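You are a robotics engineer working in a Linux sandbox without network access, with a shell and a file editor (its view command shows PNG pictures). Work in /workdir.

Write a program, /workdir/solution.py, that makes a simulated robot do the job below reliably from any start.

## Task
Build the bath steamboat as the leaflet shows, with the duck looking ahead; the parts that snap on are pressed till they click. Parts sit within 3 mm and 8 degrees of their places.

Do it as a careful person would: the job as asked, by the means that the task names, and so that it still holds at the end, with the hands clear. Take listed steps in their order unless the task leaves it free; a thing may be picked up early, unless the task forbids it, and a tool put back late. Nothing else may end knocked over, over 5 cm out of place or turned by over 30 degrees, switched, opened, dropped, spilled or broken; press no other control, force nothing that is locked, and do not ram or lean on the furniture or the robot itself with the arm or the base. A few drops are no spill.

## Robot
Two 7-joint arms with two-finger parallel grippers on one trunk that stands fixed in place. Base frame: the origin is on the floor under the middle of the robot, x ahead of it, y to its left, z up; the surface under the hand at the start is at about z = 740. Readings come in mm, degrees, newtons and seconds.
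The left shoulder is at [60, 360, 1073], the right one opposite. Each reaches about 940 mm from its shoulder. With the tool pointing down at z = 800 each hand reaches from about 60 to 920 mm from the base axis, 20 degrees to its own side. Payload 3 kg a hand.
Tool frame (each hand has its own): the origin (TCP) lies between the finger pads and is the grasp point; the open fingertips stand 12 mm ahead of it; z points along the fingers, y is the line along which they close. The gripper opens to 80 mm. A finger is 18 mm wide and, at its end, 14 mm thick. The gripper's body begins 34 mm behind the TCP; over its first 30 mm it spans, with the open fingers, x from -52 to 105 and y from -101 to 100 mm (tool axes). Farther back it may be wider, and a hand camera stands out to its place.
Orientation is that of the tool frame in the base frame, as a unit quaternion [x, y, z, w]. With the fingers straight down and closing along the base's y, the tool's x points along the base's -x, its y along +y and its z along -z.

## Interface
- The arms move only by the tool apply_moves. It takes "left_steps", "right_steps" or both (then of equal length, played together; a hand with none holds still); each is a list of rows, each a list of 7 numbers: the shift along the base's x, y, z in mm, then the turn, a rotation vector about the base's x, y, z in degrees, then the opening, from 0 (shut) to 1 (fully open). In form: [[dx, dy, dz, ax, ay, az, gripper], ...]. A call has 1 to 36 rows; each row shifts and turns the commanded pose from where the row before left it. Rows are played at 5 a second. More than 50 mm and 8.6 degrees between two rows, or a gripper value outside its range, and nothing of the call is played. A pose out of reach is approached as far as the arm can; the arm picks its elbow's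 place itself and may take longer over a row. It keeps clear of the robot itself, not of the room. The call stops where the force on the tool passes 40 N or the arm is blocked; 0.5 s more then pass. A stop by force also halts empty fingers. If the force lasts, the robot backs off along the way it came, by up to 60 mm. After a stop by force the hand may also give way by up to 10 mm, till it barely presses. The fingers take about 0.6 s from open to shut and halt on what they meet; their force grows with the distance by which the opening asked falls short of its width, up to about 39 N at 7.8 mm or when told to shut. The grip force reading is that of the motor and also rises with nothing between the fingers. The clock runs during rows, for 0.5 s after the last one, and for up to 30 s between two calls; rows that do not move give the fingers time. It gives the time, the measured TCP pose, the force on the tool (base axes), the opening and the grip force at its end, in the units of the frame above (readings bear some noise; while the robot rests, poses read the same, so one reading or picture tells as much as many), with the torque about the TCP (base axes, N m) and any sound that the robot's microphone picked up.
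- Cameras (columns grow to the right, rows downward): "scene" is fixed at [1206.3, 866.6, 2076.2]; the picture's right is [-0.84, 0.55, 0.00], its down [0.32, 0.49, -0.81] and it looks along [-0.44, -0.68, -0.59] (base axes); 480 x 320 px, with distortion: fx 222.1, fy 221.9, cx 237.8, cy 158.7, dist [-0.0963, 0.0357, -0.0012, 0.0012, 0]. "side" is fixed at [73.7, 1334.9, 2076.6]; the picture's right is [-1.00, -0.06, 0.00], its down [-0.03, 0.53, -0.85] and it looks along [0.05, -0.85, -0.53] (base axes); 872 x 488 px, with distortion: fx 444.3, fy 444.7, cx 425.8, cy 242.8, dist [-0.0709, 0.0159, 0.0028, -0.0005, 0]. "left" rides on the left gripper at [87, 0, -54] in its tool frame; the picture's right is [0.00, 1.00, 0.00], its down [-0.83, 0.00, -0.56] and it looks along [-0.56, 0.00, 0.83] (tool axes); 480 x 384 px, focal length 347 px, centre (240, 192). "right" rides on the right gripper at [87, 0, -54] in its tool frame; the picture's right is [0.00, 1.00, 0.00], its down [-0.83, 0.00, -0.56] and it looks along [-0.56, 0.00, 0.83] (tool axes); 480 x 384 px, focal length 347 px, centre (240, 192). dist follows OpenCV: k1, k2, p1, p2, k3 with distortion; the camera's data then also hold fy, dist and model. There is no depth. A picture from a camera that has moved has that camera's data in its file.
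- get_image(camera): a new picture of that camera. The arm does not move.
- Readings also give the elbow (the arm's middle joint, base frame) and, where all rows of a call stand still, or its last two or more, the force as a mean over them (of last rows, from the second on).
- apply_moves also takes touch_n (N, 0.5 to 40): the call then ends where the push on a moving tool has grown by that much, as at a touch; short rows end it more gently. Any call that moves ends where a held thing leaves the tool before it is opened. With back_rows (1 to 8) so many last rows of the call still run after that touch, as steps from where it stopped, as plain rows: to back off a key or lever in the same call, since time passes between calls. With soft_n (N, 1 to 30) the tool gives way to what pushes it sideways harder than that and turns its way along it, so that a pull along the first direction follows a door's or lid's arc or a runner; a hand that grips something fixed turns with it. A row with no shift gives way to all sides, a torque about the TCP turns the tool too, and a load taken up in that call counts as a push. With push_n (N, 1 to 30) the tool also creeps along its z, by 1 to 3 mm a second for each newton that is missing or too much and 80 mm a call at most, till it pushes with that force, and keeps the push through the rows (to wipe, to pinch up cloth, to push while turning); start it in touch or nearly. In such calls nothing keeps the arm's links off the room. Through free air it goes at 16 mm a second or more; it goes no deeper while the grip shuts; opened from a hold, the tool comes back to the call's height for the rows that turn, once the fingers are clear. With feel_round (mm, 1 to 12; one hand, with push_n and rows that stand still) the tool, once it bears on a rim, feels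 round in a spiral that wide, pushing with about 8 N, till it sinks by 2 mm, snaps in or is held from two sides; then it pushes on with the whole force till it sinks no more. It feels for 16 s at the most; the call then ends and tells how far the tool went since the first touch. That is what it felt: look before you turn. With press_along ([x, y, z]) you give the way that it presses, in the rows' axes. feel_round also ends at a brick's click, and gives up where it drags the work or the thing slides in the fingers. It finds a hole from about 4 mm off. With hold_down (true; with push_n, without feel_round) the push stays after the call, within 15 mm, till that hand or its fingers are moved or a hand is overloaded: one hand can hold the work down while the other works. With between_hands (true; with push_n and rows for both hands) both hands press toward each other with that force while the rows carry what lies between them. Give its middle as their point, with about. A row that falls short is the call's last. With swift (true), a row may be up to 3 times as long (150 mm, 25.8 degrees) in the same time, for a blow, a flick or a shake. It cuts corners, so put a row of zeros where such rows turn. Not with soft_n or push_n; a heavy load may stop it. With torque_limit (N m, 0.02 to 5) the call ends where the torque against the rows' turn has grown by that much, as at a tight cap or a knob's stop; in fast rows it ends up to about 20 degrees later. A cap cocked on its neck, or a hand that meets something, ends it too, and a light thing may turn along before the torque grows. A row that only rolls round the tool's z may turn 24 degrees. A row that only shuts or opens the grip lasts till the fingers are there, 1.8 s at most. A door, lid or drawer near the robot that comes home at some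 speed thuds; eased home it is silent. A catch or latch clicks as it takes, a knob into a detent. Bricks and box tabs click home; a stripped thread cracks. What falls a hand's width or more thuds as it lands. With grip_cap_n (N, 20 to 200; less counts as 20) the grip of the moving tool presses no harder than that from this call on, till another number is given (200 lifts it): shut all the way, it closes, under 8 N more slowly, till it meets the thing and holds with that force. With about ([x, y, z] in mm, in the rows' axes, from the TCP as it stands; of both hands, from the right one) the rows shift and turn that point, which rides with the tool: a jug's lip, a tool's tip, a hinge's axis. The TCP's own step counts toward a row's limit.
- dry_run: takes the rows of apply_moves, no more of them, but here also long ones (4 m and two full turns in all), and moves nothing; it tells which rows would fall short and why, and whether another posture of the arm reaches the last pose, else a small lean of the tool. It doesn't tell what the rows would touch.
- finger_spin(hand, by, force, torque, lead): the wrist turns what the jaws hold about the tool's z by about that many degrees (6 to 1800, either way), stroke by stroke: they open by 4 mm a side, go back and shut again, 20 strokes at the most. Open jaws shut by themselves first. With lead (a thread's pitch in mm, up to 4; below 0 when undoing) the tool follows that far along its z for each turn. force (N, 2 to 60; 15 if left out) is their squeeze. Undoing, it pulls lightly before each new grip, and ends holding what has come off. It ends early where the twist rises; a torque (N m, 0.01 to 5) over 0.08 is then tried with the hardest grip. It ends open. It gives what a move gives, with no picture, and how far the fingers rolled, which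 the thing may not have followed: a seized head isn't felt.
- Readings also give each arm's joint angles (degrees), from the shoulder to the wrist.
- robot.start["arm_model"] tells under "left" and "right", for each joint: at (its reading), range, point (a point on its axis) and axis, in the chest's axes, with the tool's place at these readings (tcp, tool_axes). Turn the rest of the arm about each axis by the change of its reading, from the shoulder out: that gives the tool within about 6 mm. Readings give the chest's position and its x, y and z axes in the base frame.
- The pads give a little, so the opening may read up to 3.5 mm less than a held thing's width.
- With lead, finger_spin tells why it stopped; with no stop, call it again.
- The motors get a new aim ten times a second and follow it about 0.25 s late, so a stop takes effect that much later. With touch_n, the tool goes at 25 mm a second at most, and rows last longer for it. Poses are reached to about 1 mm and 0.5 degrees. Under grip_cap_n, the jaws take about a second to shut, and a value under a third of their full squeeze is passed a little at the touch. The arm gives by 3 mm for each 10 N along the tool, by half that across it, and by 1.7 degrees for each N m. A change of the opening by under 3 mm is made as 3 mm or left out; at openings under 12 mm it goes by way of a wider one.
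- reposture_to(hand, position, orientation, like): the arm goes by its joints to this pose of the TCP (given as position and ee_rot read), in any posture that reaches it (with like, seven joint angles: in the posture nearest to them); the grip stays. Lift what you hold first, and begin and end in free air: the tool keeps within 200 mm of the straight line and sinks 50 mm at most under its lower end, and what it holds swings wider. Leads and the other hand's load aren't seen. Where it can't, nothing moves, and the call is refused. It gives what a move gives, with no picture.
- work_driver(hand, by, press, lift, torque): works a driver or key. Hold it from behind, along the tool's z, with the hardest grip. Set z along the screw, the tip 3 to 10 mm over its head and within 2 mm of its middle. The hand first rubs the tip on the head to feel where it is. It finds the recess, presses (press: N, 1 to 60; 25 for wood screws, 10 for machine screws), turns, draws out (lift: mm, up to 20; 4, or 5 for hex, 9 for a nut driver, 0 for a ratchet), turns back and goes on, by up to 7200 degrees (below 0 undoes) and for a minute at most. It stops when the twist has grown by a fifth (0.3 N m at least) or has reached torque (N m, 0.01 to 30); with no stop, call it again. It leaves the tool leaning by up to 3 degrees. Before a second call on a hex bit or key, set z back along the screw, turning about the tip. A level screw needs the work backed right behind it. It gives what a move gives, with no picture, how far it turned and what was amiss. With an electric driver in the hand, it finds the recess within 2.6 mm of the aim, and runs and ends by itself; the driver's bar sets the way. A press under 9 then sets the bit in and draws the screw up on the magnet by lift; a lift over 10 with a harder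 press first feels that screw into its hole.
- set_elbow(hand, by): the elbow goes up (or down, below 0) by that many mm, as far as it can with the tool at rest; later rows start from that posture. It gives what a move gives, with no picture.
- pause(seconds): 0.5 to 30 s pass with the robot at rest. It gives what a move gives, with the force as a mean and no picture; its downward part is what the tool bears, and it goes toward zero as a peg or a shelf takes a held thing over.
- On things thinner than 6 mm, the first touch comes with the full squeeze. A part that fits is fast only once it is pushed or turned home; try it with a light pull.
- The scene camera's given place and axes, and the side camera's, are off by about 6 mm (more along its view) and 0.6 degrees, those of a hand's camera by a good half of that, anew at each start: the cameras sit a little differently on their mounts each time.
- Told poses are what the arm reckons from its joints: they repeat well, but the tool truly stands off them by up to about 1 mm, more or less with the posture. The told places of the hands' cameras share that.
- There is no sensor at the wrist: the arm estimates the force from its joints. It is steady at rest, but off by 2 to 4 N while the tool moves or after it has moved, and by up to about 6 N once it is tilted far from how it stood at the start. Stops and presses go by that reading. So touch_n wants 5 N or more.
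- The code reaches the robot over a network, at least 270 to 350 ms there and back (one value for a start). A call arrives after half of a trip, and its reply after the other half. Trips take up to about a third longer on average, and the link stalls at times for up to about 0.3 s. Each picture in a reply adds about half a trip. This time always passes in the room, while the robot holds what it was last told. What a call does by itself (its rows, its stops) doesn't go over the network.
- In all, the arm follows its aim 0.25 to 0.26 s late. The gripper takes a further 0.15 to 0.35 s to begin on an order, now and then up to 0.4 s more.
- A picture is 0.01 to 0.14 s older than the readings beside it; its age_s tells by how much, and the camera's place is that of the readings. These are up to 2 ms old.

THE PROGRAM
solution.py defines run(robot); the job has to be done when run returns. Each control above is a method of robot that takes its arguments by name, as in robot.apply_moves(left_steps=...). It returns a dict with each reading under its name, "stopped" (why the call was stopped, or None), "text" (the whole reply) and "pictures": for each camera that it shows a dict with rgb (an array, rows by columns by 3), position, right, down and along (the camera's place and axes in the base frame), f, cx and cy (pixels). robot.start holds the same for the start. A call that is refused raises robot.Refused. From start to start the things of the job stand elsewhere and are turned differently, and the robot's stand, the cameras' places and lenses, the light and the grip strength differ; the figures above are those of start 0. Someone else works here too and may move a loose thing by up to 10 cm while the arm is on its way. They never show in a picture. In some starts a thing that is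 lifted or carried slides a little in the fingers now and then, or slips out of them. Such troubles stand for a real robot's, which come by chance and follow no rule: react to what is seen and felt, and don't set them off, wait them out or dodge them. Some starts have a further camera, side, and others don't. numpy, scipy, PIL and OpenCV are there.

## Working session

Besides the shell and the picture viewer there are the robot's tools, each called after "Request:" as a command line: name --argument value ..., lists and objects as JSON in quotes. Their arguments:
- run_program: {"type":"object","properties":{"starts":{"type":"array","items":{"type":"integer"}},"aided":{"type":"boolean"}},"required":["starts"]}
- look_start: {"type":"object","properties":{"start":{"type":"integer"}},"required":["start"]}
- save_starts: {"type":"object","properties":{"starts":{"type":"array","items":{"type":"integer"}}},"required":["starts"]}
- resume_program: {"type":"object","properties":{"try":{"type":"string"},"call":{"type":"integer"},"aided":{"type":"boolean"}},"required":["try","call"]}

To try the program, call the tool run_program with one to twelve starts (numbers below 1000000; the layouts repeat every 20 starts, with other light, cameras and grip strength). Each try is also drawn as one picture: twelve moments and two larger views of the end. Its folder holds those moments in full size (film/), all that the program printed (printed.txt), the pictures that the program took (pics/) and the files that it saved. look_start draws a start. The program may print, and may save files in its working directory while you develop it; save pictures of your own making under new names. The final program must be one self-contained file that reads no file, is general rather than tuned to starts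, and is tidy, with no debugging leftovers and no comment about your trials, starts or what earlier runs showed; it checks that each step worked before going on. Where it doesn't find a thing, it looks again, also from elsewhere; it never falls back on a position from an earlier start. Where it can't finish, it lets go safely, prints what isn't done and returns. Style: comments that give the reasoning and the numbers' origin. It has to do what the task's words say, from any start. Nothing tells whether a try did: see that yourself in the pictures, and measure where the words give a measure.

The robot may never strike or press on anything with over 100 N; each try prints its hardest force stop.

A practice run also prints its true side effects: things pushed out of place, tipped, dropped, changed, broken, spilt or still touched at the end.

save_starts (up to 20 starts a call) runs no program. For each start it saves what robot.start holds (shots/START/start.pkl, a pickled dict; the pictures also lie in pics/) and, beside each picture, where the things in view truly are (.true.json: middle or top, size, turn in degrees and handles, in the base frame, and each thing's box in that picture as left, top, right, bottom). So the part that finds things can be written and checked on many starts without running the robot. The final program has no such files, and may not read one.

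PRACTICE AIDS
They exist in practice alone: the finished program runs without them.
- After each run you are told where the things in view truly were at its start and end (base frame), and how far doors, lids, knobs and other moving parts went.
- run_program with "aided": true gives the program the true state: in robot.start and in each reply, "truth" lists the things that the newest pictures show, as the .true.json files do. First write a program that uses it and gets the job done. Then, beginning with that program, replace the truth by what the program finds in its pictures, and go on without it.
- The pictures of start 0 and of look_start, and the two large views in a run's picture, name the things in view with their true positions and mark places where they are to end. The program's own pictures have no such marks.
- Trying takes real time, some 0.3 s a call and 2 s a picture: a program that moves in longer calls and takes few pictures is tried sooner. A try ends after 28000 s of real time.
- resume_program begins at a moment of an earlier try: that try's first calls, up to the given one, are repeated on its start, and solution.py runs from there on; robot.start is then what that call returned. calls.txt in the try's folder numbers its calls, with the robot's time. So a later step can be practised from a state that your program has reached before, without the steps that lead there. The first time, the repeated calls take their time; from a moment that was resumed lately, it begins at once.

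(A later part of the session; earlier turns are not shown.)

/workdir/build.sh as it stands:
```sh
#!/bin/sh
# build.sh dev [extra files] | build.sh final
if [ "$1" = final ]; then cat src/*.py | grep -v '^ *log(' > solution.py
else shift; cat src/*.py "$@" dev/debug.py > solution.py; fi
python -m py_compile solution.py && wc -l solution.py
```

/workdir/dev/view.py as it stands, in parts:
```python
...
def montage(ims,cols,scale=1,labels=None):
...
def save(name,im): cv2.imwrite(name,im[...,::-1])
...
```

Request:
run_program --starts '[44,64,84]'

```text
start 44: the program ran to its end; ended at 1304 s after 605 calls; force stops 0; side effects: none; picture: runs/038_start44/film.png
truly, at the start (base frame, mm): boat hull middle [759.0, -64.0, 760.0], turned 33.0 degrees; ballast bar middle [760.0, 270.0, 752.0], turned -90.0 degrees; clockwork motor middle [760.0, 185.0, 767.0], turned -90.0 degrees; paddle wheel middle [830.0, 274.0, 770.0], turned -90.0 degrees; flag mast middle [910.0, -483.0, 747.0], turned -113.0 degrees; life ring middle [678.0, -369.0, 749.0], turned -73.0 degrees; wing winder middle [760.0, 120.0, 758.0], turned -90.0 degrees; boat deck middle [687.0, 202.0, 759.0], turned -90.0 degrees; boat cabin middle [850.0, 128.0, 764.0], turned -156.0 degrees; smokestack middle [842.0, -380.0, 753.0], turned -25.0 degrees; smokestack middle [941.0, -376.0, 749.0], turned 23.0 degrees; wheelhouse middle [765.0, -315.0, 758.0], turned -90.0 degrees; wheelhouse roof middle [667.0, -488.0, 756.0], turned 39.0 degrees; duck captain middle [777.0, -545.0, 752.0], turned -125.0 degrees; boat fittings tray middle [765.0, 205.0, 746.0], turned -90.0 degrees; boat tray middle [765.0, -385.0, 749.0], turned -90.0 degrees
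truly, at the end (base frame, mm): boat hull middle [665.0, -81.0, 760.0], turned -89.0 degrees; ballast bar middle [665.0, -111.0, 754.0], turned 91.0 degrees; clockwork motor middle [664.0, -38.0, 769.0], turned -89.0 degrees; paddle wheel middle [664.0, 24.0, 770.0], turned -89.0 degrees; flag mast middle [665.0, -112.0, 877.0], turned -89.0 degrees; life ring middle [666.0, -169.0, 784.0], turned -179.0 degrees; wing winder middle [664.0, -38.0, 796.0], turned -90.0 degrees; boat deck middle [665.0, -133.0, 785.0], turned -89.0 degrees; boat cabin middle [665.0, -105.0, 800.0], turned -89.0 degrees; smokestack middle [677.0, -84.0, 831.0], turned 155.0 degrees; smokestack middle [653.0, -85.0, 831.0], turned -22.0 degrees; wheelhouse middle [665.0, -123.0, 823.0], turned 91.0 degrees; wheelhouse roof middle [665.0, -123.0, 843.0], turned 91.0 degrees; duck captain middle [666.0, -171.0, 811.0], turned -90.0 degrees
truly, parts that move: brown carton left bottom flap turns from 90 (shut) to 0 (open) degrees: 0 at the start, 0 to 0 on the way, 0 at the end
Mishap: stopped in row 6 (left hand): the held thing left the tool; the commanded pose is now the measured one.
Mishap: the fingers have closed to 30 mm, not on the duck.
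Mishap: the stack has slipped out of the fingers.
The boat is built.

start 64: the program ran to its end; ended at 1367 s after 639 calls; force stops 0; side effects: none; picture: runs/038_start64/film.png
truly, at the start (base frame, mm): boat hull middle [759.0, -64.0, 760.0], turned 33.0 degrees; ballast bar middle [760.0, 270.0, 752.0], turned -90.0 degrees; clockwork motor middle [760.0, 185.0, 767.0], turned -90.0 degrees; paddle wheel middle [830.0, 274.0, 770.0], turned -90.0 degrees; flag mast middle [910.0, -483.0, 747.0], turned -113.0 degrees; life ring middle [678.0, -369.0, 749.0], turned -73.0 degrees; wing winder middle [760.0, 120.0, 758.0], turned -90.0 degrees; boat deck middle [687.0, 202.0, 759.0], turned -90.0 degrees; boat cabin middle [850.0, 128.0, 764.0], turned -156.0 degrees; smokestack middle [842.0, -379.0, 753.0], turned -25.0 degrees; smokestack middle [941.0, -376.0, 749.0], turned 23.0 degrees; wheelhouse middle [765.0, -315.0, 758.0], turned -90.0 degrees; wheelhouse roof middle [667.0, -488.0, 756.0], turned 39.0 degrees; duck captain middle [777.0, -545.0, 752.0], turned -125.0 degrees; boat fittings tray middle [765.0, 205.0, 746.0], turned -90.0 degrees; boat tray middle [765.0, -385.0, 749.0], turned -90.0 degrees
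truly, at the end (base frame, mm): boat hull middle [665.0, -81.0, 760.0], turned -91.0 degrees; ballast bar middle [665.0, -111.0, 754.0], turned 89.0 degrees; clockwork motor middle [666.0, -38.0, 769.0], turned -91.0 degrees; paddle wheel middle [667.0, 24.0, 770.0], turned -91.0 degrees; wing winder middle [666.0, -38.0, 796.0], turned -89.0 degrees; boat deck middle [664.0, -133.0, 785.0], turned -91.0 degrees; boat cabin middle [665.0, -105.0, 800.0], turned -91.0 degrees; smokestack middle [677.0, -85.0, 831.0], turned 71.0 degrees; smokestack middle [653.0, -84.0, 831.0], turned 19.0 degrees; wheelhouse roof middle [664.0, -123.0, 843.0], turned 90.0 degrees; duck captain middle [663.0, -171.0, 811.0], turned -94.0 degrees
Mishap: the ballast has slipped out of the fingers.
Mishap: the fingers have closed to 31 mm, not on the duck.
Mishap: the cabin has slipped out of the fingers.
The boat is built.

start 84: the program ran to its end; ended at 1130 s after 551 calls; force stops 0; side effects: none; picture: runs/038_start84/film.png
truly, at the start (base frame, mm): boat hull middle [759.0, -64.0, 760.0], turned 33.0 degrees; ballast bar middle [760.0, 270.0, 752.0], turned -90.0 degrees; clockwork motor middle [760.0, 185.0, 767.0], turned -90.0 degrees; paddle wheel middle [830.0, 274.0, 770.0], turned -90.0 degrees; flag mast middle [910.0, -483.0, 747.0], turned -113.0 degrees; life ring middle [678.0, -369.0, 749.0], turned -73.0 degrees; wing winder middle [760.0, 120.0, 758.0], turned -90.0 degrees; boat deck middle [687.0, 202.0, 759.0], turned -90.0 degrees; boat cabin middle [850.0, 128.0, 764.0], turned -156.0 degrees; smokestack middle [842.0, -379.0, 753.0], turned -25.0 degrees; smokestack middle [941.0, -376.0, 749.0], turned 23.0 degrees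; wheelhouse middle [765.0, -315.0, 758.0], turned -90.0 degrees; wheelhouse roof middle [667.0, -488.0, 756.0], turned 39.0 degrees; duck captain middle [777.0, -545.0, 752.0], turned -125.0 degrees; boat fittings tray middle [765.0, 205.0, 746.0], turned -90.0 degrees
truly, at the end (base frame, mm): boat hull middle [668.0, -87.0, 760.0], turned -89.0 degrees; ballast bar middle [668.0, -116.0, 754.0], turned 92.0 degrees; clockwork motor middle [667.0, -43.0, 769.0], turned -89.0 degrees; paddle wheel middle [666.0, 19.0, 770.0], turned -89.0 degrees; flag mast middle [669.0, -117.0, 877.0], turned -87.0 degrees; life ring middle [670.0, -174.0, 784.0], turned -179.0 degrees; wing winder middle [667.0, -43.0, 796.0], turned -87.0 degrees; boat deck middle [669.0, -139.0, 785.0], turned -88.0 degrees; boat cabin middle [668.0, -111.0, 800.0], turned -88.0 degrees; smokestack middle [680.0, -89.0, 831.0], turned 53.0 degrees; smokestack middle [656.0, -90.0, 831.0], turned 10.0 degrees; wheelhouse middle [669.0, -129.0, 823.0], turned 92.0 degrees; wheelhouse roof middle [669.0, -129.0, 843.0], turned 92.0 degrees; duck captain middle [670.0, -176.0, 811.0], turned -91.0 degrees
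truly, parts that move: brown carton left bottom flap turns from 90 (shut) to 0 (open) degrees: 0 at the start, 0 to 0 on the way, 0 at the end
The boat is built.
```

```bash
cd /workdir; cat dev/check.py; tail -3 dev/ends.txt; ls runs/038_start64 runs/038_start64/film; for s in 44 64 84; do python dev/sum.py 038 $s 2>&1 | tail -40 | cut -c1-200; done
```

```text
# ends typed from the run_program replies: x y z yaw for hull ballast motor wheel mast ring winder deck cabin stack stack house roof duck
import numpy as np,sys
N='hull ballast motor wheel mast ring winder deck cabin stack stack house roof duck'.split()
W=dict(ballast=(29,0,754,180),motor=(-44,0,769,180),wheel=(-106,0,770,180),mast=(31.7,0,877,360),ring=(87,0,784,0),winder=(-44,0,796,180),deck=(52,0,785,360),cabin=(24,0,800,360),stack=(3,12,831,0),house=(42,0,823,180),roof=(42,0,843,180),duck=(89,0,811,360))
for l in open('dev/ends.txt'):
    s,r=l.split(':'); v=np.array(r.replace(';',' ').split(),float).reshape(-1,4); a=np.radians(v[0,3]); R=np.array([[np.cos(a),np.sin(a)],[-np.sin(a),np.cos(a)]])
    out=[]
    for n,p in zip(N[1:],v[1:]):
        x,y=R@(p[:2]-v[0,:2]); w=W[n]; d=np.linalg.norm([x-w[0],(abs(y) if n=='stack' else y)-w[1],p[2]-w[2]])
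        out.append((d,abs((p[3]-v[0,3]+w[3]/2)%w[3]-w[3]/2) if w[3] else 0,n))
    d=max(out); t=max(out,key=lambda o:o[1]); print(s,f'{d[0]:.1f} mm ({d[2]}), {t[1]:.0f} deg ({t[2]})')
229: 624 -82 760 -89; 624 -111 754 91; 624 -39 769 -89; 622 24 770 -89; 625 -113 877 -89; 625 -170 784 -89; 624 -39 796 -89; 625 -134 785 -89; 625 -106 800 -89; 612 -86 831 -27; 636 -85 831 -21; 625 -124 823 91; 625 -124 843 -88; 626 -172 811 -90
236: 625 -84 760 -90; 625 -113 754 -90; 625 -39 769 -90; 624 23 770 -90; 625 -116 877 -92; 624 -170 784 180; 625 -39 796 -90; 625 -136 785 -90; 625 -108 800 -90; 613 -87 831 -3; 637 -87 831 128; 625 -126 823 90; 625 -126 843 -92; 625 -173 811 -90
258: 642 0 760 -118; 628 -25 754 62; 662 39 769 62; 692 94 770 -118; 626 -28 877 -117; 601 -76 784 62; 662 39 796 -118; 617 -45 785 -118; 630 -21 800 -118; 651 -8 831 -52; 629 4 831 -50; 622 -37 823 -118; 622 -37 843 63; 599 -78 811 -119
runs/038_start64:
calls.txt
crops.pkl
film
film.png
joints.pkl
log.txt
pics
printed.txt
seeks.pkl
solution.py
states.pkl
table.pkl

runs/038_start64/film:
00_0s.png
01_49s.png
02_104s.png
03_156s.png
04_219s.png
05_322s.png
06_398s.png
07_587s.png
08_819s.png
09_1017s.png
10_1193s.png
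11_1367s.png
start44: | hull@28 r-home3.1w3 | ballast@72 l-table5.9w50 <81 STOP stopped in row 6 (left hand): the held thing left the tool; the commanded pose is now> <81 TROUBLE stopped in row 6 (left hand): the 
start64: | hull@28 r-home3.4w3 | ballast@74 l-table6.0w50 <104 STOP stopped in row 7 (left hand): the held thing left the tool; the commanded pose is now> <104 TROUBLE the ballast has slipped out of t
start84: | hull@29 r-home3.1w3 | ballast@72 l-table6.0w50 | duck@203 r-hand12.3w36tw13 r-table10.8w36 r-hand7.0w36 <265 facing duck l [0.8 -1.4 -0.8 1.1 0.6 -0.4] e [62] m0> | cabin@318 l-home5.3w46 |
```

View /workdir/runs/038_start64/film.png

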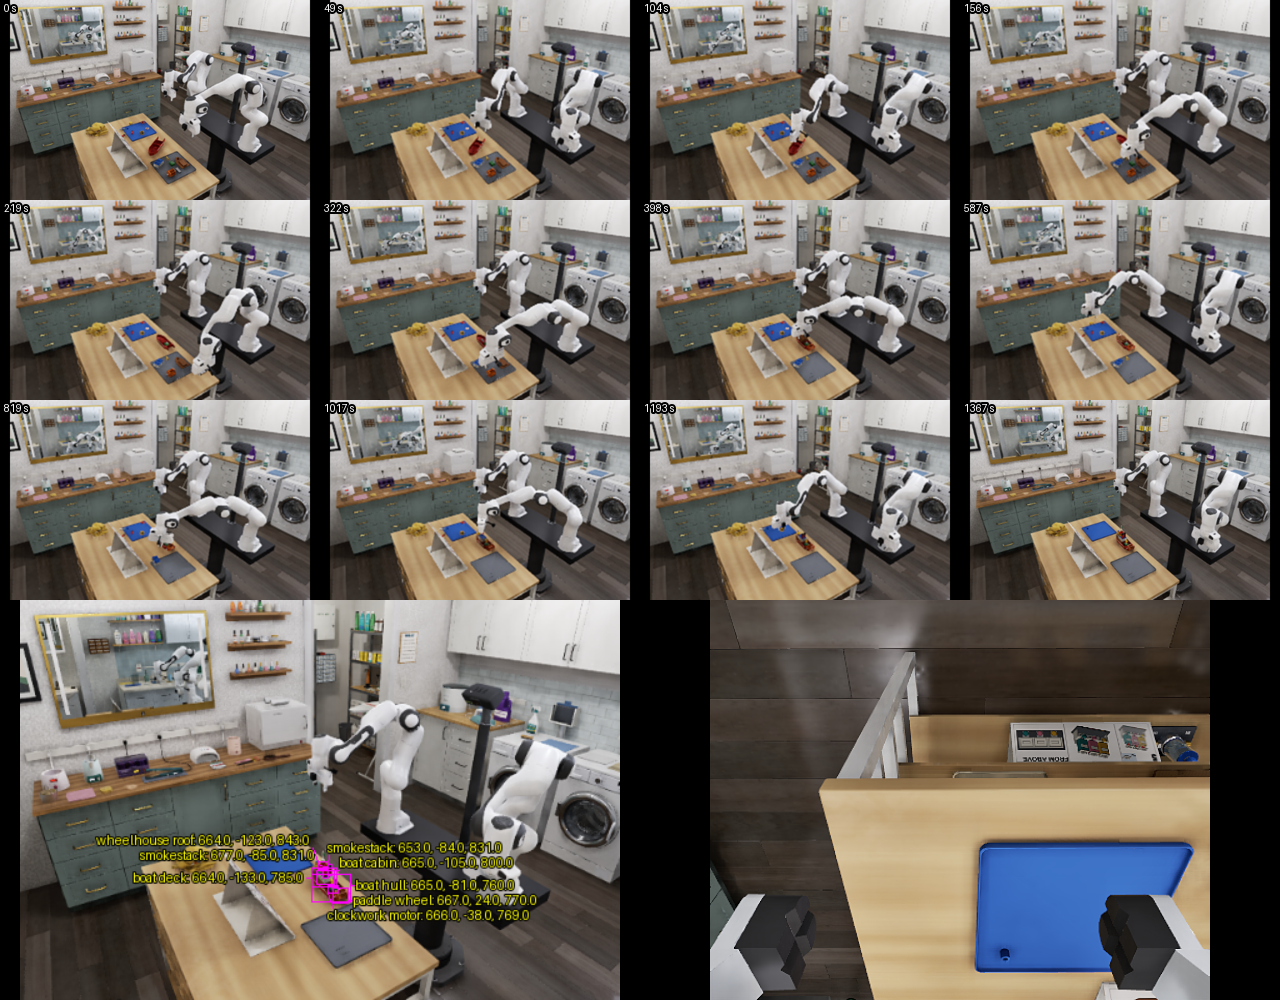

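```bash
cd /workdir && export OPENBLAS_NUM_THREADS=1 && cat > tmp/last.py <<'E'
import sys,cv2,glob,os; sys.path.insert(0,'dev'); from view import *
ims,names=[],[]
for run in sys.argv[1:]:
    fs=sorted((f for f in glob.glob(f'runs/{run}/pics/*.png') if f.endswith(('left.png','right.png'))),key=lambda f:int(os.path.basename(f).split('_')[0]))[-2:]
    for f in fs: ims.append(cv2.imread(f)[...,::-1]); names.append(run[4:]+' '+os.path.basename(f)[:-4])
save('tmp/v.png',montage(ims,4,0.9,names))
E
python tmp/last.py 038_start44 038_start64 038_start84; for s in 44 64 84; do python dev/sum.py 038 $s 2>&1 | fold -w 3000; done
```

```text
start44: | hull@28 r-home3.1w3 | ballast@72 l-table5.9w50 <81 STOP stopped in row 6 (left hand): the held thing left the tool; the commanded pose is now> <81 TROUBLE stopped in row 6 (left hand): the held t> <90 found ballast [757.1 270.5 744.6] [0. 0. 1.] 1> <124 SLID [0.8 0.1 1.4 -0.2 -0.1 0. ]> | duck@214 r-hand11.8w36 <227 TROUBLE the fingers have closed to 30 mm, not on> <232 found duck [792.1 -553.1 756.5] [-0.1 1. -0.2] 1> r-table13.2w41 r-hand7.4w36 <299 facing duck l [0.6 -1.6 -1.3 0.5 -0. 0.1] e [62] m0> | cabin@339 l-home4.7w46 <351 SLID [1.8 -0.1 1.8 0.1 4.1 -0.1]> | stack@366 r-hand6.5w17 r-table13.3w18tw25 <431 STOP stopped in row 5 (right hand): the held thing left the tool; the commanded pose is no> <431 TROUBLE the stack has slipped out of the fingers> <438 found stack [965.4 -384.5 749. ] [-0. 1. 0.] 1> <453 SLID [-3.1 0.8 3.9 -0.5 -12.3 0.3]> | roof@523 peck@554:3.9>3.2 <571 top roof [0.5 0.3 -2.1 0.1 -0.2 -0.2] 0> | mast@572 r-home10.1w13 END 1304s real 1606 cpu 194 497MB
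start64: | hull@28 r-home3.4w3 | ballast@74 l-table6.0w50 <104 STOP stopped in row 7 (left hand): the held thing left the tool; the commanded pose is now> <104 TROUBLE the ballast has slipped out of the finge> <111 found ballast [649.7 414.5 740. ] [-0. 0. 1.] 1> | duck@216 r-hand10.9w36tw13 <226 TROUBLE the fingers have closed to 31 mm, not on> <231 found duck [793.9 -560.1 755.9] [-0.4 0.9 -0.1] 1> NONE <233 stroke duck [0.2 80. 756.7 -534.1 787.1 -9.7 -12.7 0. 10. 1. ]> <244 found duck [789. -551.2 756.6] [0.1 1. -0.2] 1> r-table13.5w41 r-hand6.9w36 <308 facing duck l [0.1 -0.5 -1.4 1.3 -0.1 -2.2] e [62] m0> | cabin@355 l-home5.0w46 <367 STOP stopped in row 8 (left hand): the held thing left the tool; the commanded pose is now> <367 TROUBLE the cabin has slipped out of the fingers> <374 found cabin [855.7 94.9 747.2] [0.1 0. 1. ] 1> l-table7.6w70 | stack@429 r-hand6.6w17 r-table13.3w18tw25 peck@522:10.5>8.9 | roof@573 <586 SLID [-1.8 -0.3 1.3 1.8 -0.6 -3.3]> | mast@600 r-home10.0w13 END 1367s real 1638 cpu 204 496MB
start84: | hull@29 r-home3.1w3 | ballast@72 l-table6.0w50 | duck@203 r-hand12.3w36tw13 r-table10.8w36 r-hand7.0w36 <265 facing duck l [0.8 -1.4 -0.8 1.1 0.6 -0.4] e [62] m0> | cabin@318 l-home5.3w46 | stack@350 r-hand6.5w17 r-table12.1w18tw25 | mast@514 r-table16.2w13tw13 r-home11.1w13 END 1130s real 1367 cpu 142 494MB
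```

View /workdir/tmp/v.png

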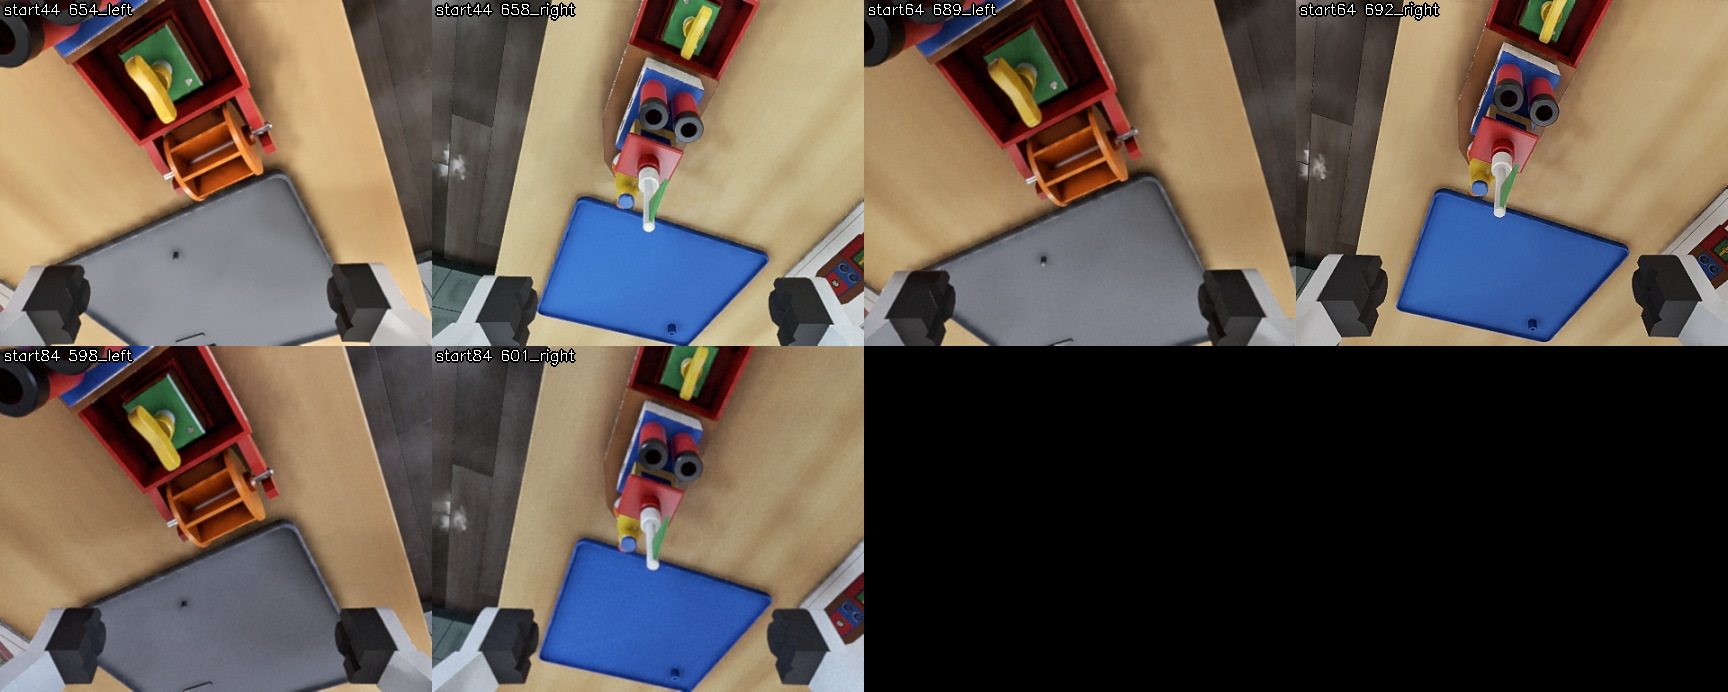

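```bash
cd /workdir && ./build.sh final && python tmp/unused.py; grep -n '.\{121,\}' solution.py; grep -n 'log(\|pickle\|open(\|truth\|traceback' solution.py | head; cp solution.py bak/final3.py; mkdir -p bak/v11 && cp src/*.py bak/v11/; sed -n 1,45p solution.py
```

```text
2442 solution.py
undefined set()
733:            self.maps[1 + PALETTE.index(colour)] = np.where(self.open, np.log(odds), -0.1).astype('f')
"""Builds the bath steamboat from the parts on the two trays, in the order of the leaflet.

Seeing. Each part is modelled as a few convex solids. The hand cameras survey the table; colours tell where a
part may be, and its model's edges are then fitted to those in the pictures, which gives its pose to about 1 mm.
The same fit sets each camera true on its mount, and follows the parts on the table, in the fingers and on the boat.

Planning. Grips are ranked by the room round the fingers and by the arms' reach. A part that lies so that no one grip
serves to take it and to put it on is handed from arm to arm, or laid down and taken anew. One that can't be taken
where it lies is first stroked into the open.

Building. The hull is brought into easy reach of both arms. Each part is lined up over its seat by sight, lowered
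by touch and, if it snaps on, pressed till it clicks; the duck's heading is checked before that. After any mishap
the hands are freed, whatever is missing is looked for, and the step is tried again.

Units are mm, degrees and newtons; poses are in the robot's base frame unless said otherwise.
"""
import collections
import functools
import itertools

import cv2
import numpy as np
from scipy.spatial import ConvexHull
from scipy.spatial.transform import Rotation

# ======================================================================================
# Poses (4 x 4 matrices, mm and degrees) and shapes made of convex solids
# ======================================================================================

X, Y, Z = np.eye(3)


def unit(v):
    v = np.asarray(v, float)
    return v / np.maximum(np.linalg.norm(v, axis=-1, keepdims=True), 1e-12)


def pose(place=(0, 0, 0), axes=None):
    T = np.eye(4)
    T[:3, 3] = place
    if axes is not None:
        T[:3, :3] = axes
    return T
```

Request:
run_program --starts '[519,504,508,525,547]'

```text
start 519: the program ran to its end; ended at 1457 s after 639 calls; force stops 1, the hardest at 40 N; side effects: none; picture: runs/039_start519/film.png
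truly, at the start (base frame, mm): boat hull middle [691.0, -86.0, 760.0], turned 135.0 degrees; ballast bar middle [717.0, 275.0, 752.0], turned -95.0 degrees; clockwork motor middle [709.0, 191.0, 767.0], turned -95.0 degrees; paddle wheel middle [787.0, 273.0, 770.0], turned -95.0 degrees; flag mast middle [836.0, -481.0, 750.0], turned -167.0 degrees; life ring middle [676.0, -323.0, 749.0], turned -159.0 degrees; wing winder middle [599.0, 113.0, 750.0], turned -110.0 degrees; boat deck middle [638.0, 214.0, 759.0], turned -95.0 degrees; boat cabin middle [786.0, 149.0, 764.0], turned -95.0 degrees; smokestack middle [879.0, -384.0, 749.0], turned 117.0 degrees; smokestack middle [803.0, -293.0, 753.0], turned 17.0 degrees; wheelhouse middle [749.0, -332.0, 758.0], turned -156.0 degrees; wheelhouse roof middle [671.0, -595.0, 752.0], turned -20.0 degrees; duck captain middle [625.0, -503.0, 758.0], turned -29.0 degrees; boat tray middle [715.0, -385.0, 749.0], turned -90.0 degrees; boat fittings tray middle [716.0, 210.0, 746.0], turned -95.0 degrees
truly, at the end (base frame, mm): boat hull middle [621.0, -83.0, 760.0], turned -90.0 degrees; ballast bar middle [622.0, -112.0, 754.0], turned 90.0 degrees; clockwork motor middle [621.0, -39.0, 769.0], turned -90.0 degrees; paddle wheel middle [620.0, 23.0, 770.0], turned 90.0 degrees; flag mast middle [621.0, -116.0, 877.0], turned -88.0 degrees; life ring middle [621.0, -170.0, 784.0], turned 91.0 degrees; wing winder middle [621.0, -39.0, 796.0], turned 92.0 degrees; boat deck middle [621.0, -135.0, 785.0], turned -90.0 degrees; boat cabin middle [621.0, -107.0, 800.0], turned -90.0 degrees; smokestack middle [609.0, -86.0, 831.0], turned 23.0 degrees; smokestack middle [633.0, -86.0, 831.0], turned 8.0 degrees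; wheelhouse middle [621.0, -125.0, 823.0], turned -90.0 degrees; wheelhouse roof middle [621.0, -125.0, 843.0], turned -90.0 degrees; duck captain middle [621.0, -172.0, 811.0], turned -91.0 degrees; boat tray middle [715.0, -385.0, 749.0], turned -90.0 degrees
truly, parts that move: brown carton left bottom flap turns from 90 (shut) to 0 (open) degrees: 0 at the start, 0 to 0 on the way, 0 at the end
The boat is built.

start 504: the program ran to its end; ended at 1211 s after 549 calls; force stops 0; side effects: none; picture: runs/039_start504/film.png
truly, at the start (base frame, mm): boat hull middle [759.0, -64.0, 760.0], turned 33.0 degrees; ballast bar middle [760.0, 270.0, 752.0], turned -90.0 degrees; clockwork motor middle [760.0, 185.0, 767.0], turned -90.0 degrees; paddle wheel middle [830.0, 274.0, 770.0], turned -90.0 degrees; flag mast middle [910.0, -483.0, 747.0], turned -113.0 degrees; life ring middle [678.0, -369.0, 749.0], turned -73.0 degrees; wing winder middle [760.0, 120.0, 758.0], turned -90.0 degrees; boat deck middle [687.0, 202.0, 759.0], turned -90.0 degrees; boat cabin middle [850.0, 128.0, 764.0], turned -156.0 degrees; smokestack middle [842.0, -379.0, 753.0], turned -25.0 degrees; smokestack middle [941.0, -376.0, 749.0], turned 23.0 degrees; wheelhouse middle [765.0, -315.0, 758.0], turned -90.0 degrees; wheelhouse roof middle [667.0, -488.0, 756.0], turned 39.0 degrees; duck captain middle [777.0, -545.0, 752.0], turned -125.0 degrees; boat fittings tray middle [765.0, 205.0, 746.0], turned -90.0 degrees; boat tray middle [765.0, -385.0, 749.0], turned -90.0 degrees
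truly, at the end (base frame, mm): boat hull middle [665.0, -81.0, 760.0], turned -88.0 degrees; ballast bar middle [666.0, -111.0, 754.0], turned 92.0 degrees; clockwork motor middle [664.0, -38.0, 769.0], turned -88.0 degrees; paddle wheel middle [662.0, 25.0, 770.0], turned -89.0 degrees; life ring middle [668.0, -168.0, 784.0], turned -179.0 degrees; wing winder middle [664.0, -38.0, 796.0], turned -87.0 degrees; boat deck middle [667.0, -133.0, 785.0], turned -88.0 degrees; boat cabin middle [666.0, -105.0, 800.0], turned -88.0 degrees; smokestack middle [677.0, -84.0, 831.0], turned -36.0 degrees; smokestack middle [653.0, -85.0, 831.0], turned -4.0 degrees; wheelhouse middle [666.0, -123.0, 823.0], turned 92.0 degrees; wheelhouse roof middle [666.0, -123.0, 843.0], turned 92.0 degrees; duck captain middle [668.0, -171.0, 811.0], turned -88.0 degrees
Mishap: the mast is held awkwardly.
The boat is built.

start 508: the program ran to its end; ended at 1261 s after 573 calls; force stops 0; side effects: none; picture: runs/039_start508/film.png
truly, at the start (base frame, mm): boat hull middle [718.0, -60.0, 760.0], turned -27.0 degrees; ballast bar middle [639.0, 351.0, 752.0], turned 174.0 degrees; clockwork motor middle [710.0, 235.0, 767.0], turned -90.0 degrees; paddle wheel middle [780.0, 324.0, 770.0], turned -90.0 degrees; flag mast middle [849.0, -356.0, 747.0], turned 164.0 degrees; life ring middle [601.0, -310.0, 749.0], turned 158.0 degrees; wing winder middle [725.0, 162.0, 750.0], turned 116.0 degrees; boat deck middle [637.0, 252.0, 759.0], turned -90.0 degrees; boat cabin middle [794.0, 247.0, 764.0], turned -23.0 degrees; smokestack middle [816.0, -220.0, 753.0], turned -92.0 degrees; smokestack middle [843.0, -183.0, 749.0], turned -14.0 degrees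; wheelhouse middle [721.0, -302.0, 758.0], turned 6.0 degrees; wheelhouse roof middle [669.0, -439.0, 756.0], turned 136.0 degrees; duck captain middle [753.0, -430.0, 756.0], turned -19.0 degrees; boat fittings tray middle [715.0, 255.0, 746.0], turned -90.0 degrees; boat tray middle [715.0, -335.0, 749.0], turned -90.0 degrees
truly, at the end (base frame, mm): boat hull middle [624.0, -43.0, 760.0], turned -89.0 degrees; ballast bar middle [625.0, -72.0, 754.0], turned 90.0 degrees; clockwork motor middle [624.0, 1.0, 769.0], turned -89.0 degrees; paddle wheel middle [623.0, 63.0, 770.0], turned 91.0 degrees; flag mast middle [625.0, -73.0, 877.0], turned -90.0 degrees; life ring middle [626.0, -131.0, 784.0], turned 91.0 degrees; wing winder middle [624.0, 1.0, 796.0], turned 90.0 degrees; boat deck middle [625.0, -95.0, 785.0], turned -89.0 degrees; boat cabin middle [625.0, -67.0, 800.0], turned -89.0 degrees; smokestack middle [637.0, -46.0, 831.0], turned 26.0 degrees; smokestack middle [613.0, -46.0, 831.0], turned -21.0 degrees; wheelhouse middle [625.0, -85.0, 823.0], turned -90.0 degrees; wheelhouse roof middle [625.0, -85.0, 843.0], turned -90.0 degrees; duck captain middle [626.0, -132.0, 811.0], turned -90.0 degrees
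truly, parts that move: brown carton left bottom flap turns from 90 (shut) to 0 (open) degrees: 0 at the start, 0 to 0 on the way, 0 at the end
The boat is built.

start 525: the program ran to its end; ended at 1244 s after 584 calls; force stops 0; side effects: none; picture: runs/039_start525/film.png
truly, at the start (base frame, mm): boat hull middle [703.0, -91.0, 760.0], turned -72.0 degrees; ballast bar middle [704.0, 268.0, 752.0], turned -90.0 degrees; clockwork motor middle [703.0, 183.0, 767.0], turned -90.0 degrees; paddle wheel middle [774.0, 271.0, 770.0], turned -90.0 degrees; flag mast middle [923.0, -481.0, 745.0], turned -34.0 degrees; life ring middle [604.0, -361.0, 749.0], turned 131.0 degrees; wing winder middle [703.0, 118.0, 758.0], turned -90.0 degrees; boat deck middle [630.0, 200.0, 759.0], turned -90.0 degrees; boat cabin middle [894.0, 199.0, 760.0], turned -103.0 degrees; smokestack middle [859.0, -294.0, 749.0], turned -93.0 degrees; smokestack middle [866.0, -356.0, 749.0], turned -116.0 degrees; wheelhouse middle [710.0, -314.0, 758.0], turned -94.0 degrees; wheelhouse roof middle [663.0, -401.0, 756.0], turned -50.0 degrees; duck captain middle [711.0, -474.0, 756.0], turned 28.0 degrees; boat fittings tray middle [708.0, 203.0, 746.0], turned -90.0 degrees; boat tray middle [706.0, -384.0, 749.0], turned -94.0 degrees
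truly, at the end (base frame, mm): boat hull middle [623.0, -85.0, 760.0], turned -90.0 degrees; ballast bar middle [623.0, -114.0, 754.0], turned 90.0 degrees; clockwork motor middle [624.0, -41.0, 769.0], turned -90.0 degrees; paddle wheel middle [624.0, 21.0, 770.0], turned -90.0 degrees; flag mast middle [623.0, -117.0, 877.0], turned -91.0 degrees; life ring middle [623.0, -171.0, 784.0], turned 89.0 degrees; wing winder middle [624.0, -41.0, 796.0], turned -91.0 degrees; boat deck middle [623.0, -137.0, 785.0], turned -90.0 degrees; boat cabin middle [623.0, -109.0, 800.0], turned -90.0 degrees; smokestack middle [611.0, -88.0, 831.0], turned -22.0 degrees; smokestack middle [635.0, -88.0, 831.0], turned 37.0 degrees; wheelhouse middle [623.0, -127.0, 823.0], turned -91.0 degrees; wheelhouse roof middle [623.0, -127.0, 843.0], turned 89.0 degrees; duck captain middle [623.0, -174.0, 811.0], turned -92.0 degrees; boat tray middle [706.0, -384.0, 749.0], turned -94.0 degrees
truly, parts that move: brown carton left bottom flap turns from 90 (shut) to 0 (open) degrees: 0 at the start, 0 to 0 on the way, 0 at the end
The boat is built.

start 547: the program ran to its end; ended at 1194 s after 559 calls; force stops 0; side effects: none; picture: runs/039_start547/film.png
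truly, at the start (base frame, mm): boat hull middle [704.0, 136.0, 760.0], turned 29.0 degrees; ballast bar middle [551.0, 402.0, 748.0], turned 20.0 degrees; clockwork motor middle [708.0, 380.0, 767.0], turned -93.0 degrees; paddle wheel middle [782.0, 466.0, 770.0], turned -93.0 degrees; flag mast middle [918.0, -186.0, 745.0], turned 27.0 degrees; wing winder middle [750.0, 286.0, 750.0], turned 1.0 degrees; boat deck middle [636.0, 400.0, 759.0], turned -93.0 degrees; boat cabin middle [783.0, 356.0, 764.0], turned -178.0 degrees; smokestack middle [829.0, -201.0, 753.0], turned 167.0 degrees; wheelhouse middle [702.0, -127.0, 758.0], turned -52.0 degrees; wheelhouse roof middle [596.0, -199.0, 756.0], turned -176.0 degrees; duck captain middle [709.0, -274.0, 756.0], turned 96.0 degrees
truly, at the end (base frame, mm): boat hull middle [626.0, 95.0, 760.0], turned -90.0 degrees; ballast bar middle [625.0, 66.0, 754.0], turned -90.0 degrees; clockwork motor middle [626.0, 139.0, 769.0], turned 90.0 degrees; paddle wheel middle [625.0, 201.0, 770.0], turned -90.0 degrees; flag mast middle [626.0, 64.0, 877.0], turned -91.0 degrees; life ring middle [625.0, 7.0, 784.0], turned 90.0 degrees; wing winder middle [626.0, 139.0, 796.0], turned -89.0 degrees; boat deck middle [626.0, 43.0, 785.0], turned -90.0 degrees; boat cabin middle [626.0, 71.0, 800.0], turned -90.0 degrees; smokestack middle [638.0, 92.0, 831.0], turned -23.0 degrees; smokestack middle [614.0, 92.0, 831.0], turned -18.0 degrees; wheelhouse middle [626.0, 53.0, 823.0], turned 90.0 degrees; wheelhouse roof middle [626.0, 53.0, 843.0], turned -90.0 degrees; duck captain middle [625.0, 5.0, 811.0], turned -90.0 degrees; boat fittings tray middle [714.0, 400.0, 746.0], turned -93.0 degrees
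The boat is built.
```

```bash
cd /workdir && export OPENBLAS_NUM_THREADS=1
cat >> dev/ends.txt <<'E'
44: 665 -81 760 -89; 665 -111 754 91; 664 -38 769 -89; 664 24 770 -89; 665 -112 877 -89; 666 -169 784 -179; 664 -38 796 -90; 665 -133 785 -89; 665 -105 800 -89; 677 -84 831 155; 653 -85 831 -22; 665 -123 823 91; 665 -123 843 91; 666 -171 811 -90
84: 668 -87 760 -89; 668 -116 754 92; 667 -43 769 -89; 666 19 770 -89; 669 -117 877 -87; 670 -174 784 -179; 667 -43 796 -87; 669 -139 785 -88; 668 -111 800 -88; 680 -89 831 53; 656 -90 831 10; 669 -129 823 92; 669 -129 843 92; 670 -176 811 -91
519: 621 -83 760 -90; 622 -112 754 90; 621 -39 769 -90; 620 23 770 90; 621 -116 877 -88; 621 -170 784 91; 621 -39 796 92; 621 -135 785 -90; 621 -107 800 -90; 609 -86 831 23; 633 -86 831 8; 621 -125 823 -90; 621 -125 843 -90; 621 -172 811 -91
504(no mast): 665 -81 760 -88; 666 -111 754 92; 664 -38 769 -88; 662 25 770 -89; 666 -112.7 877 -88; 668 -168 784 -179; 664 -38 796 -87; 667 -133 785 -88; 666 -105 800 -88; 677 -84 831 -36; 653 -85 831 -4; 666 -123 823 92; 666 -123 843 92; 668 -171 811 -88
508: 624 -43 760 -89; 625 -72 754 90; 624 1 769 -89; 623 63 770 91; 625 -73 877 -90; 626 -131 784 91; 624 1 796 90; 625 -95 785 -89; 625 -67 800 -89; 637 -46 831 26; 613 -46 831 -21; 625 -85 823 -90; 625 -85 843 -90; 626 -132 811 -90
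525: 623 -85 760 -90; 623 -114 754 90; 624 -41 769 -90; 624 21 770 -90; 623 -117 877 -91; 623 -171 784 89; 624 -41 796 -91; 623 -137 785 -90; 623 -109 800 -90; 611 -88 831 -22; 635 -88 831 37; 623 -127 823 -91; 623 -127 843 89; 623 -174 811 -92
547: 626 95 760 -90; 625 66 754 -90; 626 139 769 90; 625 201 770 -90; 626 64 877 -91; 625 7 784 90; 626 139 796 -89; 626 43 785 -90; 626 71 800 -90; 638 92 831 -23; 614 92 831 -18; 626 53 823 90; 626 53 843 -90; 625 5 811 -90
E
python dev/check.py | tail -7; grep -n -i "stop\|force" runs/039_start519/calls.txt | cut -c1-250 | head; python tmp/last.py 039_start519 039_start504 039_start508 039_start525 039_start547; sed -n '/def bear_down/,/^    def /p' src/d_arm.py
```

```text
44 1.3 mm (wheel), 1 deg (winder)
84 1.8 mm (mast), 2 deg (mast)
519 1.3 mm (mast), 2 deg (mast)
504(no mast) 1.1 mm (winder), 1 deg (wheel)
508 1.8 mm (mast), 1 deg (ballast)
525 1.0 mm (wheel), 2 deg (duck)
547 1.4 mm (ring), 1 deg (mast)
    def bear_down(self, force, lowest):
        """Pushes down on what the hand touches till the force is force(), or the tool is at its lowest; then eases off.

        The aim goes on by 2 mm a call, which adds about 4 N. A sudden push would spring other joints of the boat."""
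        top, aimed_by = self.tool[2, 3], 0
        while self.read('wrist_force')[2] < force() and self.tool[2, 3] > lowest:
            if aimed_by >= top - self.tool[2, 3] + 26:          # that is near 50 N, whatever the reading says
                break
            aimed_by += 2
            if self.play([shift(z=-2) @ self.tool], rest=1):
                return                               # after a stop the aim is where the tool is
        if aimed_by:
            self.go(shift(z=max(aimed_by - (top - self.tool[2, 3]) - 1, 0)) @ self.tool, step=4)

    def set_opening(self, width):
```

View /workdir/tmp/v.png

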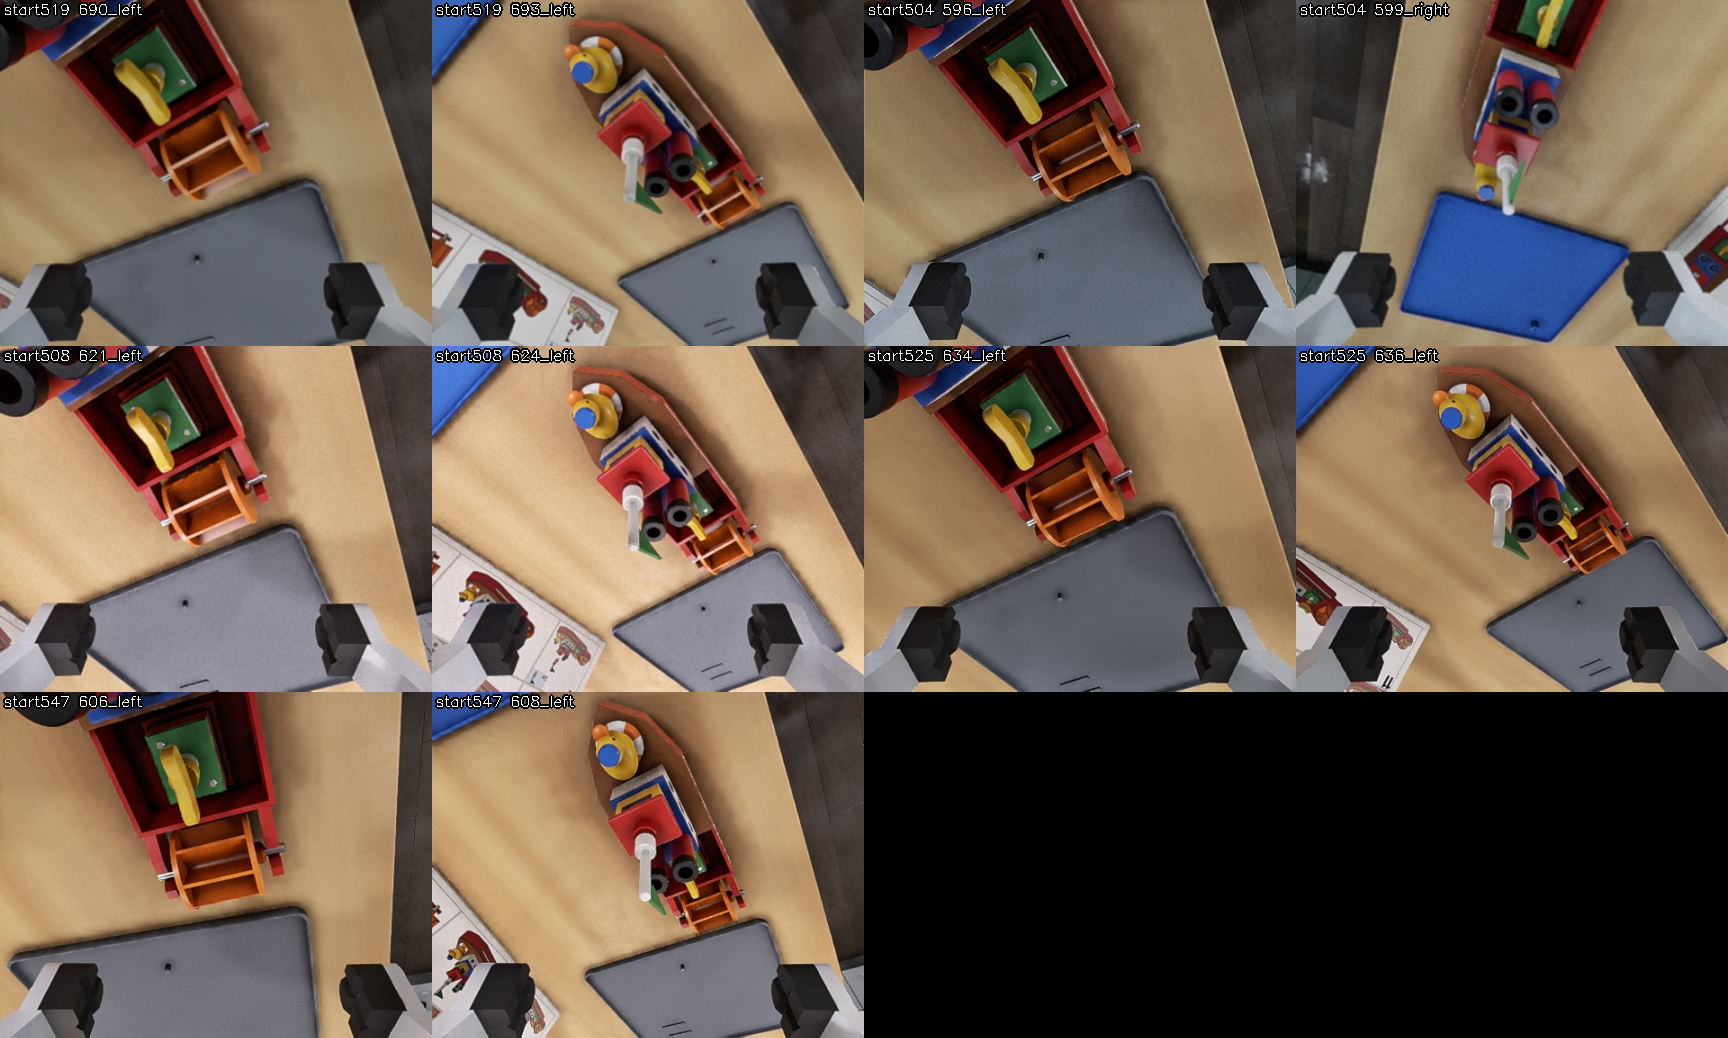

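```bash
cd /workdir && python - <<'E'
import re
L=[l.split() for l in open('runs/039_start519/calls.txt') if l[0].isdigit()]
n=[int(l[0]) for l in L]; t=[float(l[1]) for l in L]; k=[l[3] for l in L]
d=[0]+[b-a for a,b in zip(t,t[1:])]
# runs of short uniform moves = bear_down
i=0
while i<len(L):
    j=i
    while j<len(L) and k[j]=='apply_moves' and 1.0<d[j]<1.65: j+=1
    if j-i>=4: print(n[i],'-',n[j-1],j-i,f'{t[i]:.0f}s',' '.join(f'{x:.1f}' for x in d[i-1:j+3]))
    i=max(j,i+1)
E
head -3 runs/039_start519/calls.txt; sed -n '/^class Link/,/^class Arm/p' src/d_arm.py; sed -n '/def play/,/def settle/p' src/d_arm.py
```

```text
116 - 119 4 281s 0.3 1.5 1.3 1.3 1.2 1.9 1.7 2.7
163 - 169 7 373s 2.0 1.3 1.3 1.2 1.3 1.2 1.2 1.5 1.9 2.4 0.4
188 - 191 4 421s 0.4 1.6 1.2 1.3 1.2 3.7 1.3 2.4
217 - 220 4 484s 0.4 1.6 1.3 1.2 1.3 2.0 1.5 1.4
246 - 255 10 540s 2.1 1.5 1.2 1.3 1.2 1.3 1.3 1.2 1.3 1.4 1.6 2.6 0.4 4.9
338 - 345 8 778s 1.9 1.3 1.2 1.2 1.3 1.2 1.5 1.2 1.4 2.4 0.4 7.1
362 - 365 4 821s 0.3 1.6 1.2 1.3 1.3 2.5 1.3 1.3
367 - 375 9 828s 2.5 1.3 1.3 1.2 1.2 1.3 1.2 1.3 1.4 1.5 2.5 0.3 16.3
415 - 418 4 936s 0.4 1.6 1.2 1.3 1.3 2.6 1.2 1.3
420 - 427 8 944s 2.6 1.2 1.3 1.3 1.2 1.3 1.2 1.3 1.4 1.9 2.6 0.4
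486 - 496 11 1108s 2.3 1.2 1.2 1.3 1.2 1.3 1.2 1.3 1.3 1.2 1.5 1.6 2.4 0.3 9.1
519 - 525 7 1169s 2.1 1.2 1.2 1.3 1.3 1.2 1.2 1.4 2.7 0.4 7.9
546 - 549 4 1218s 0.4 1.6 1.2 1.3 1.2 2.0 1.3 1.2
551 - 559 9 1225s 2.0 1.3 1.2 1.3 1.3 1.2 1.3 1.2 1.3 1.5 2.6 0.4 12.7
1 3.4 s apply_moves
2 7.8 s apply_moves
3 8.2 s get_image
class Link:
    """The robot, with its latest readings and a count of the sounds that it has heard."""

    def __init__(self, robot):
        self.robot, self.reading, self.heard = robot, robot.start, collections.Counter()

    def call(self, control, **arguments):
        try:
            reply = getattr(self.robot, control)(**arguments)
        except self.robot.Refused as refusal:
            raise Trouble(f'refused: {refusal}') from None
        self.reading = {**self.reading, **reply}
        self.heard.update(str(reply.get('heard') or '').replace(',', ' ').split())
        return reply


class Arm:
    def play(self, way, rest=0, **options):
        """Goes through the poses, one a row, and stands for `rest` rows. Gives why it stopped, if so."""
        way = [self.tool, *way]
        steps = [difference(b, a) for a, b in zip(way, way[1:])] + [np.zeros(6)] * rest
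        rows = [[*map(float, step), self.opening / WIDEST] for step in steps]
        for first in range(0, len(rows), 36):
            options[f'{self.side}_steps'] = rows[first:first + 36]
            stopped = self.link.call('apply_moves', **options)['stopped']
            if self.has_lost_part:
                raise Trouble(f'the {self.part.name} has slipped out of the fingers')
            if stopped:
                return stopped
        return None

    @staticmethod
    def must(stopped):
        if stopped:
            raise Trouble(stopped)

    def go(self, goal, step=30, **options):
        """In a straight line, by `step` mm a row."""
        return self.play(line(self.tool, goal, step), **options)

    def settle(self, goal, within=0.6):
```

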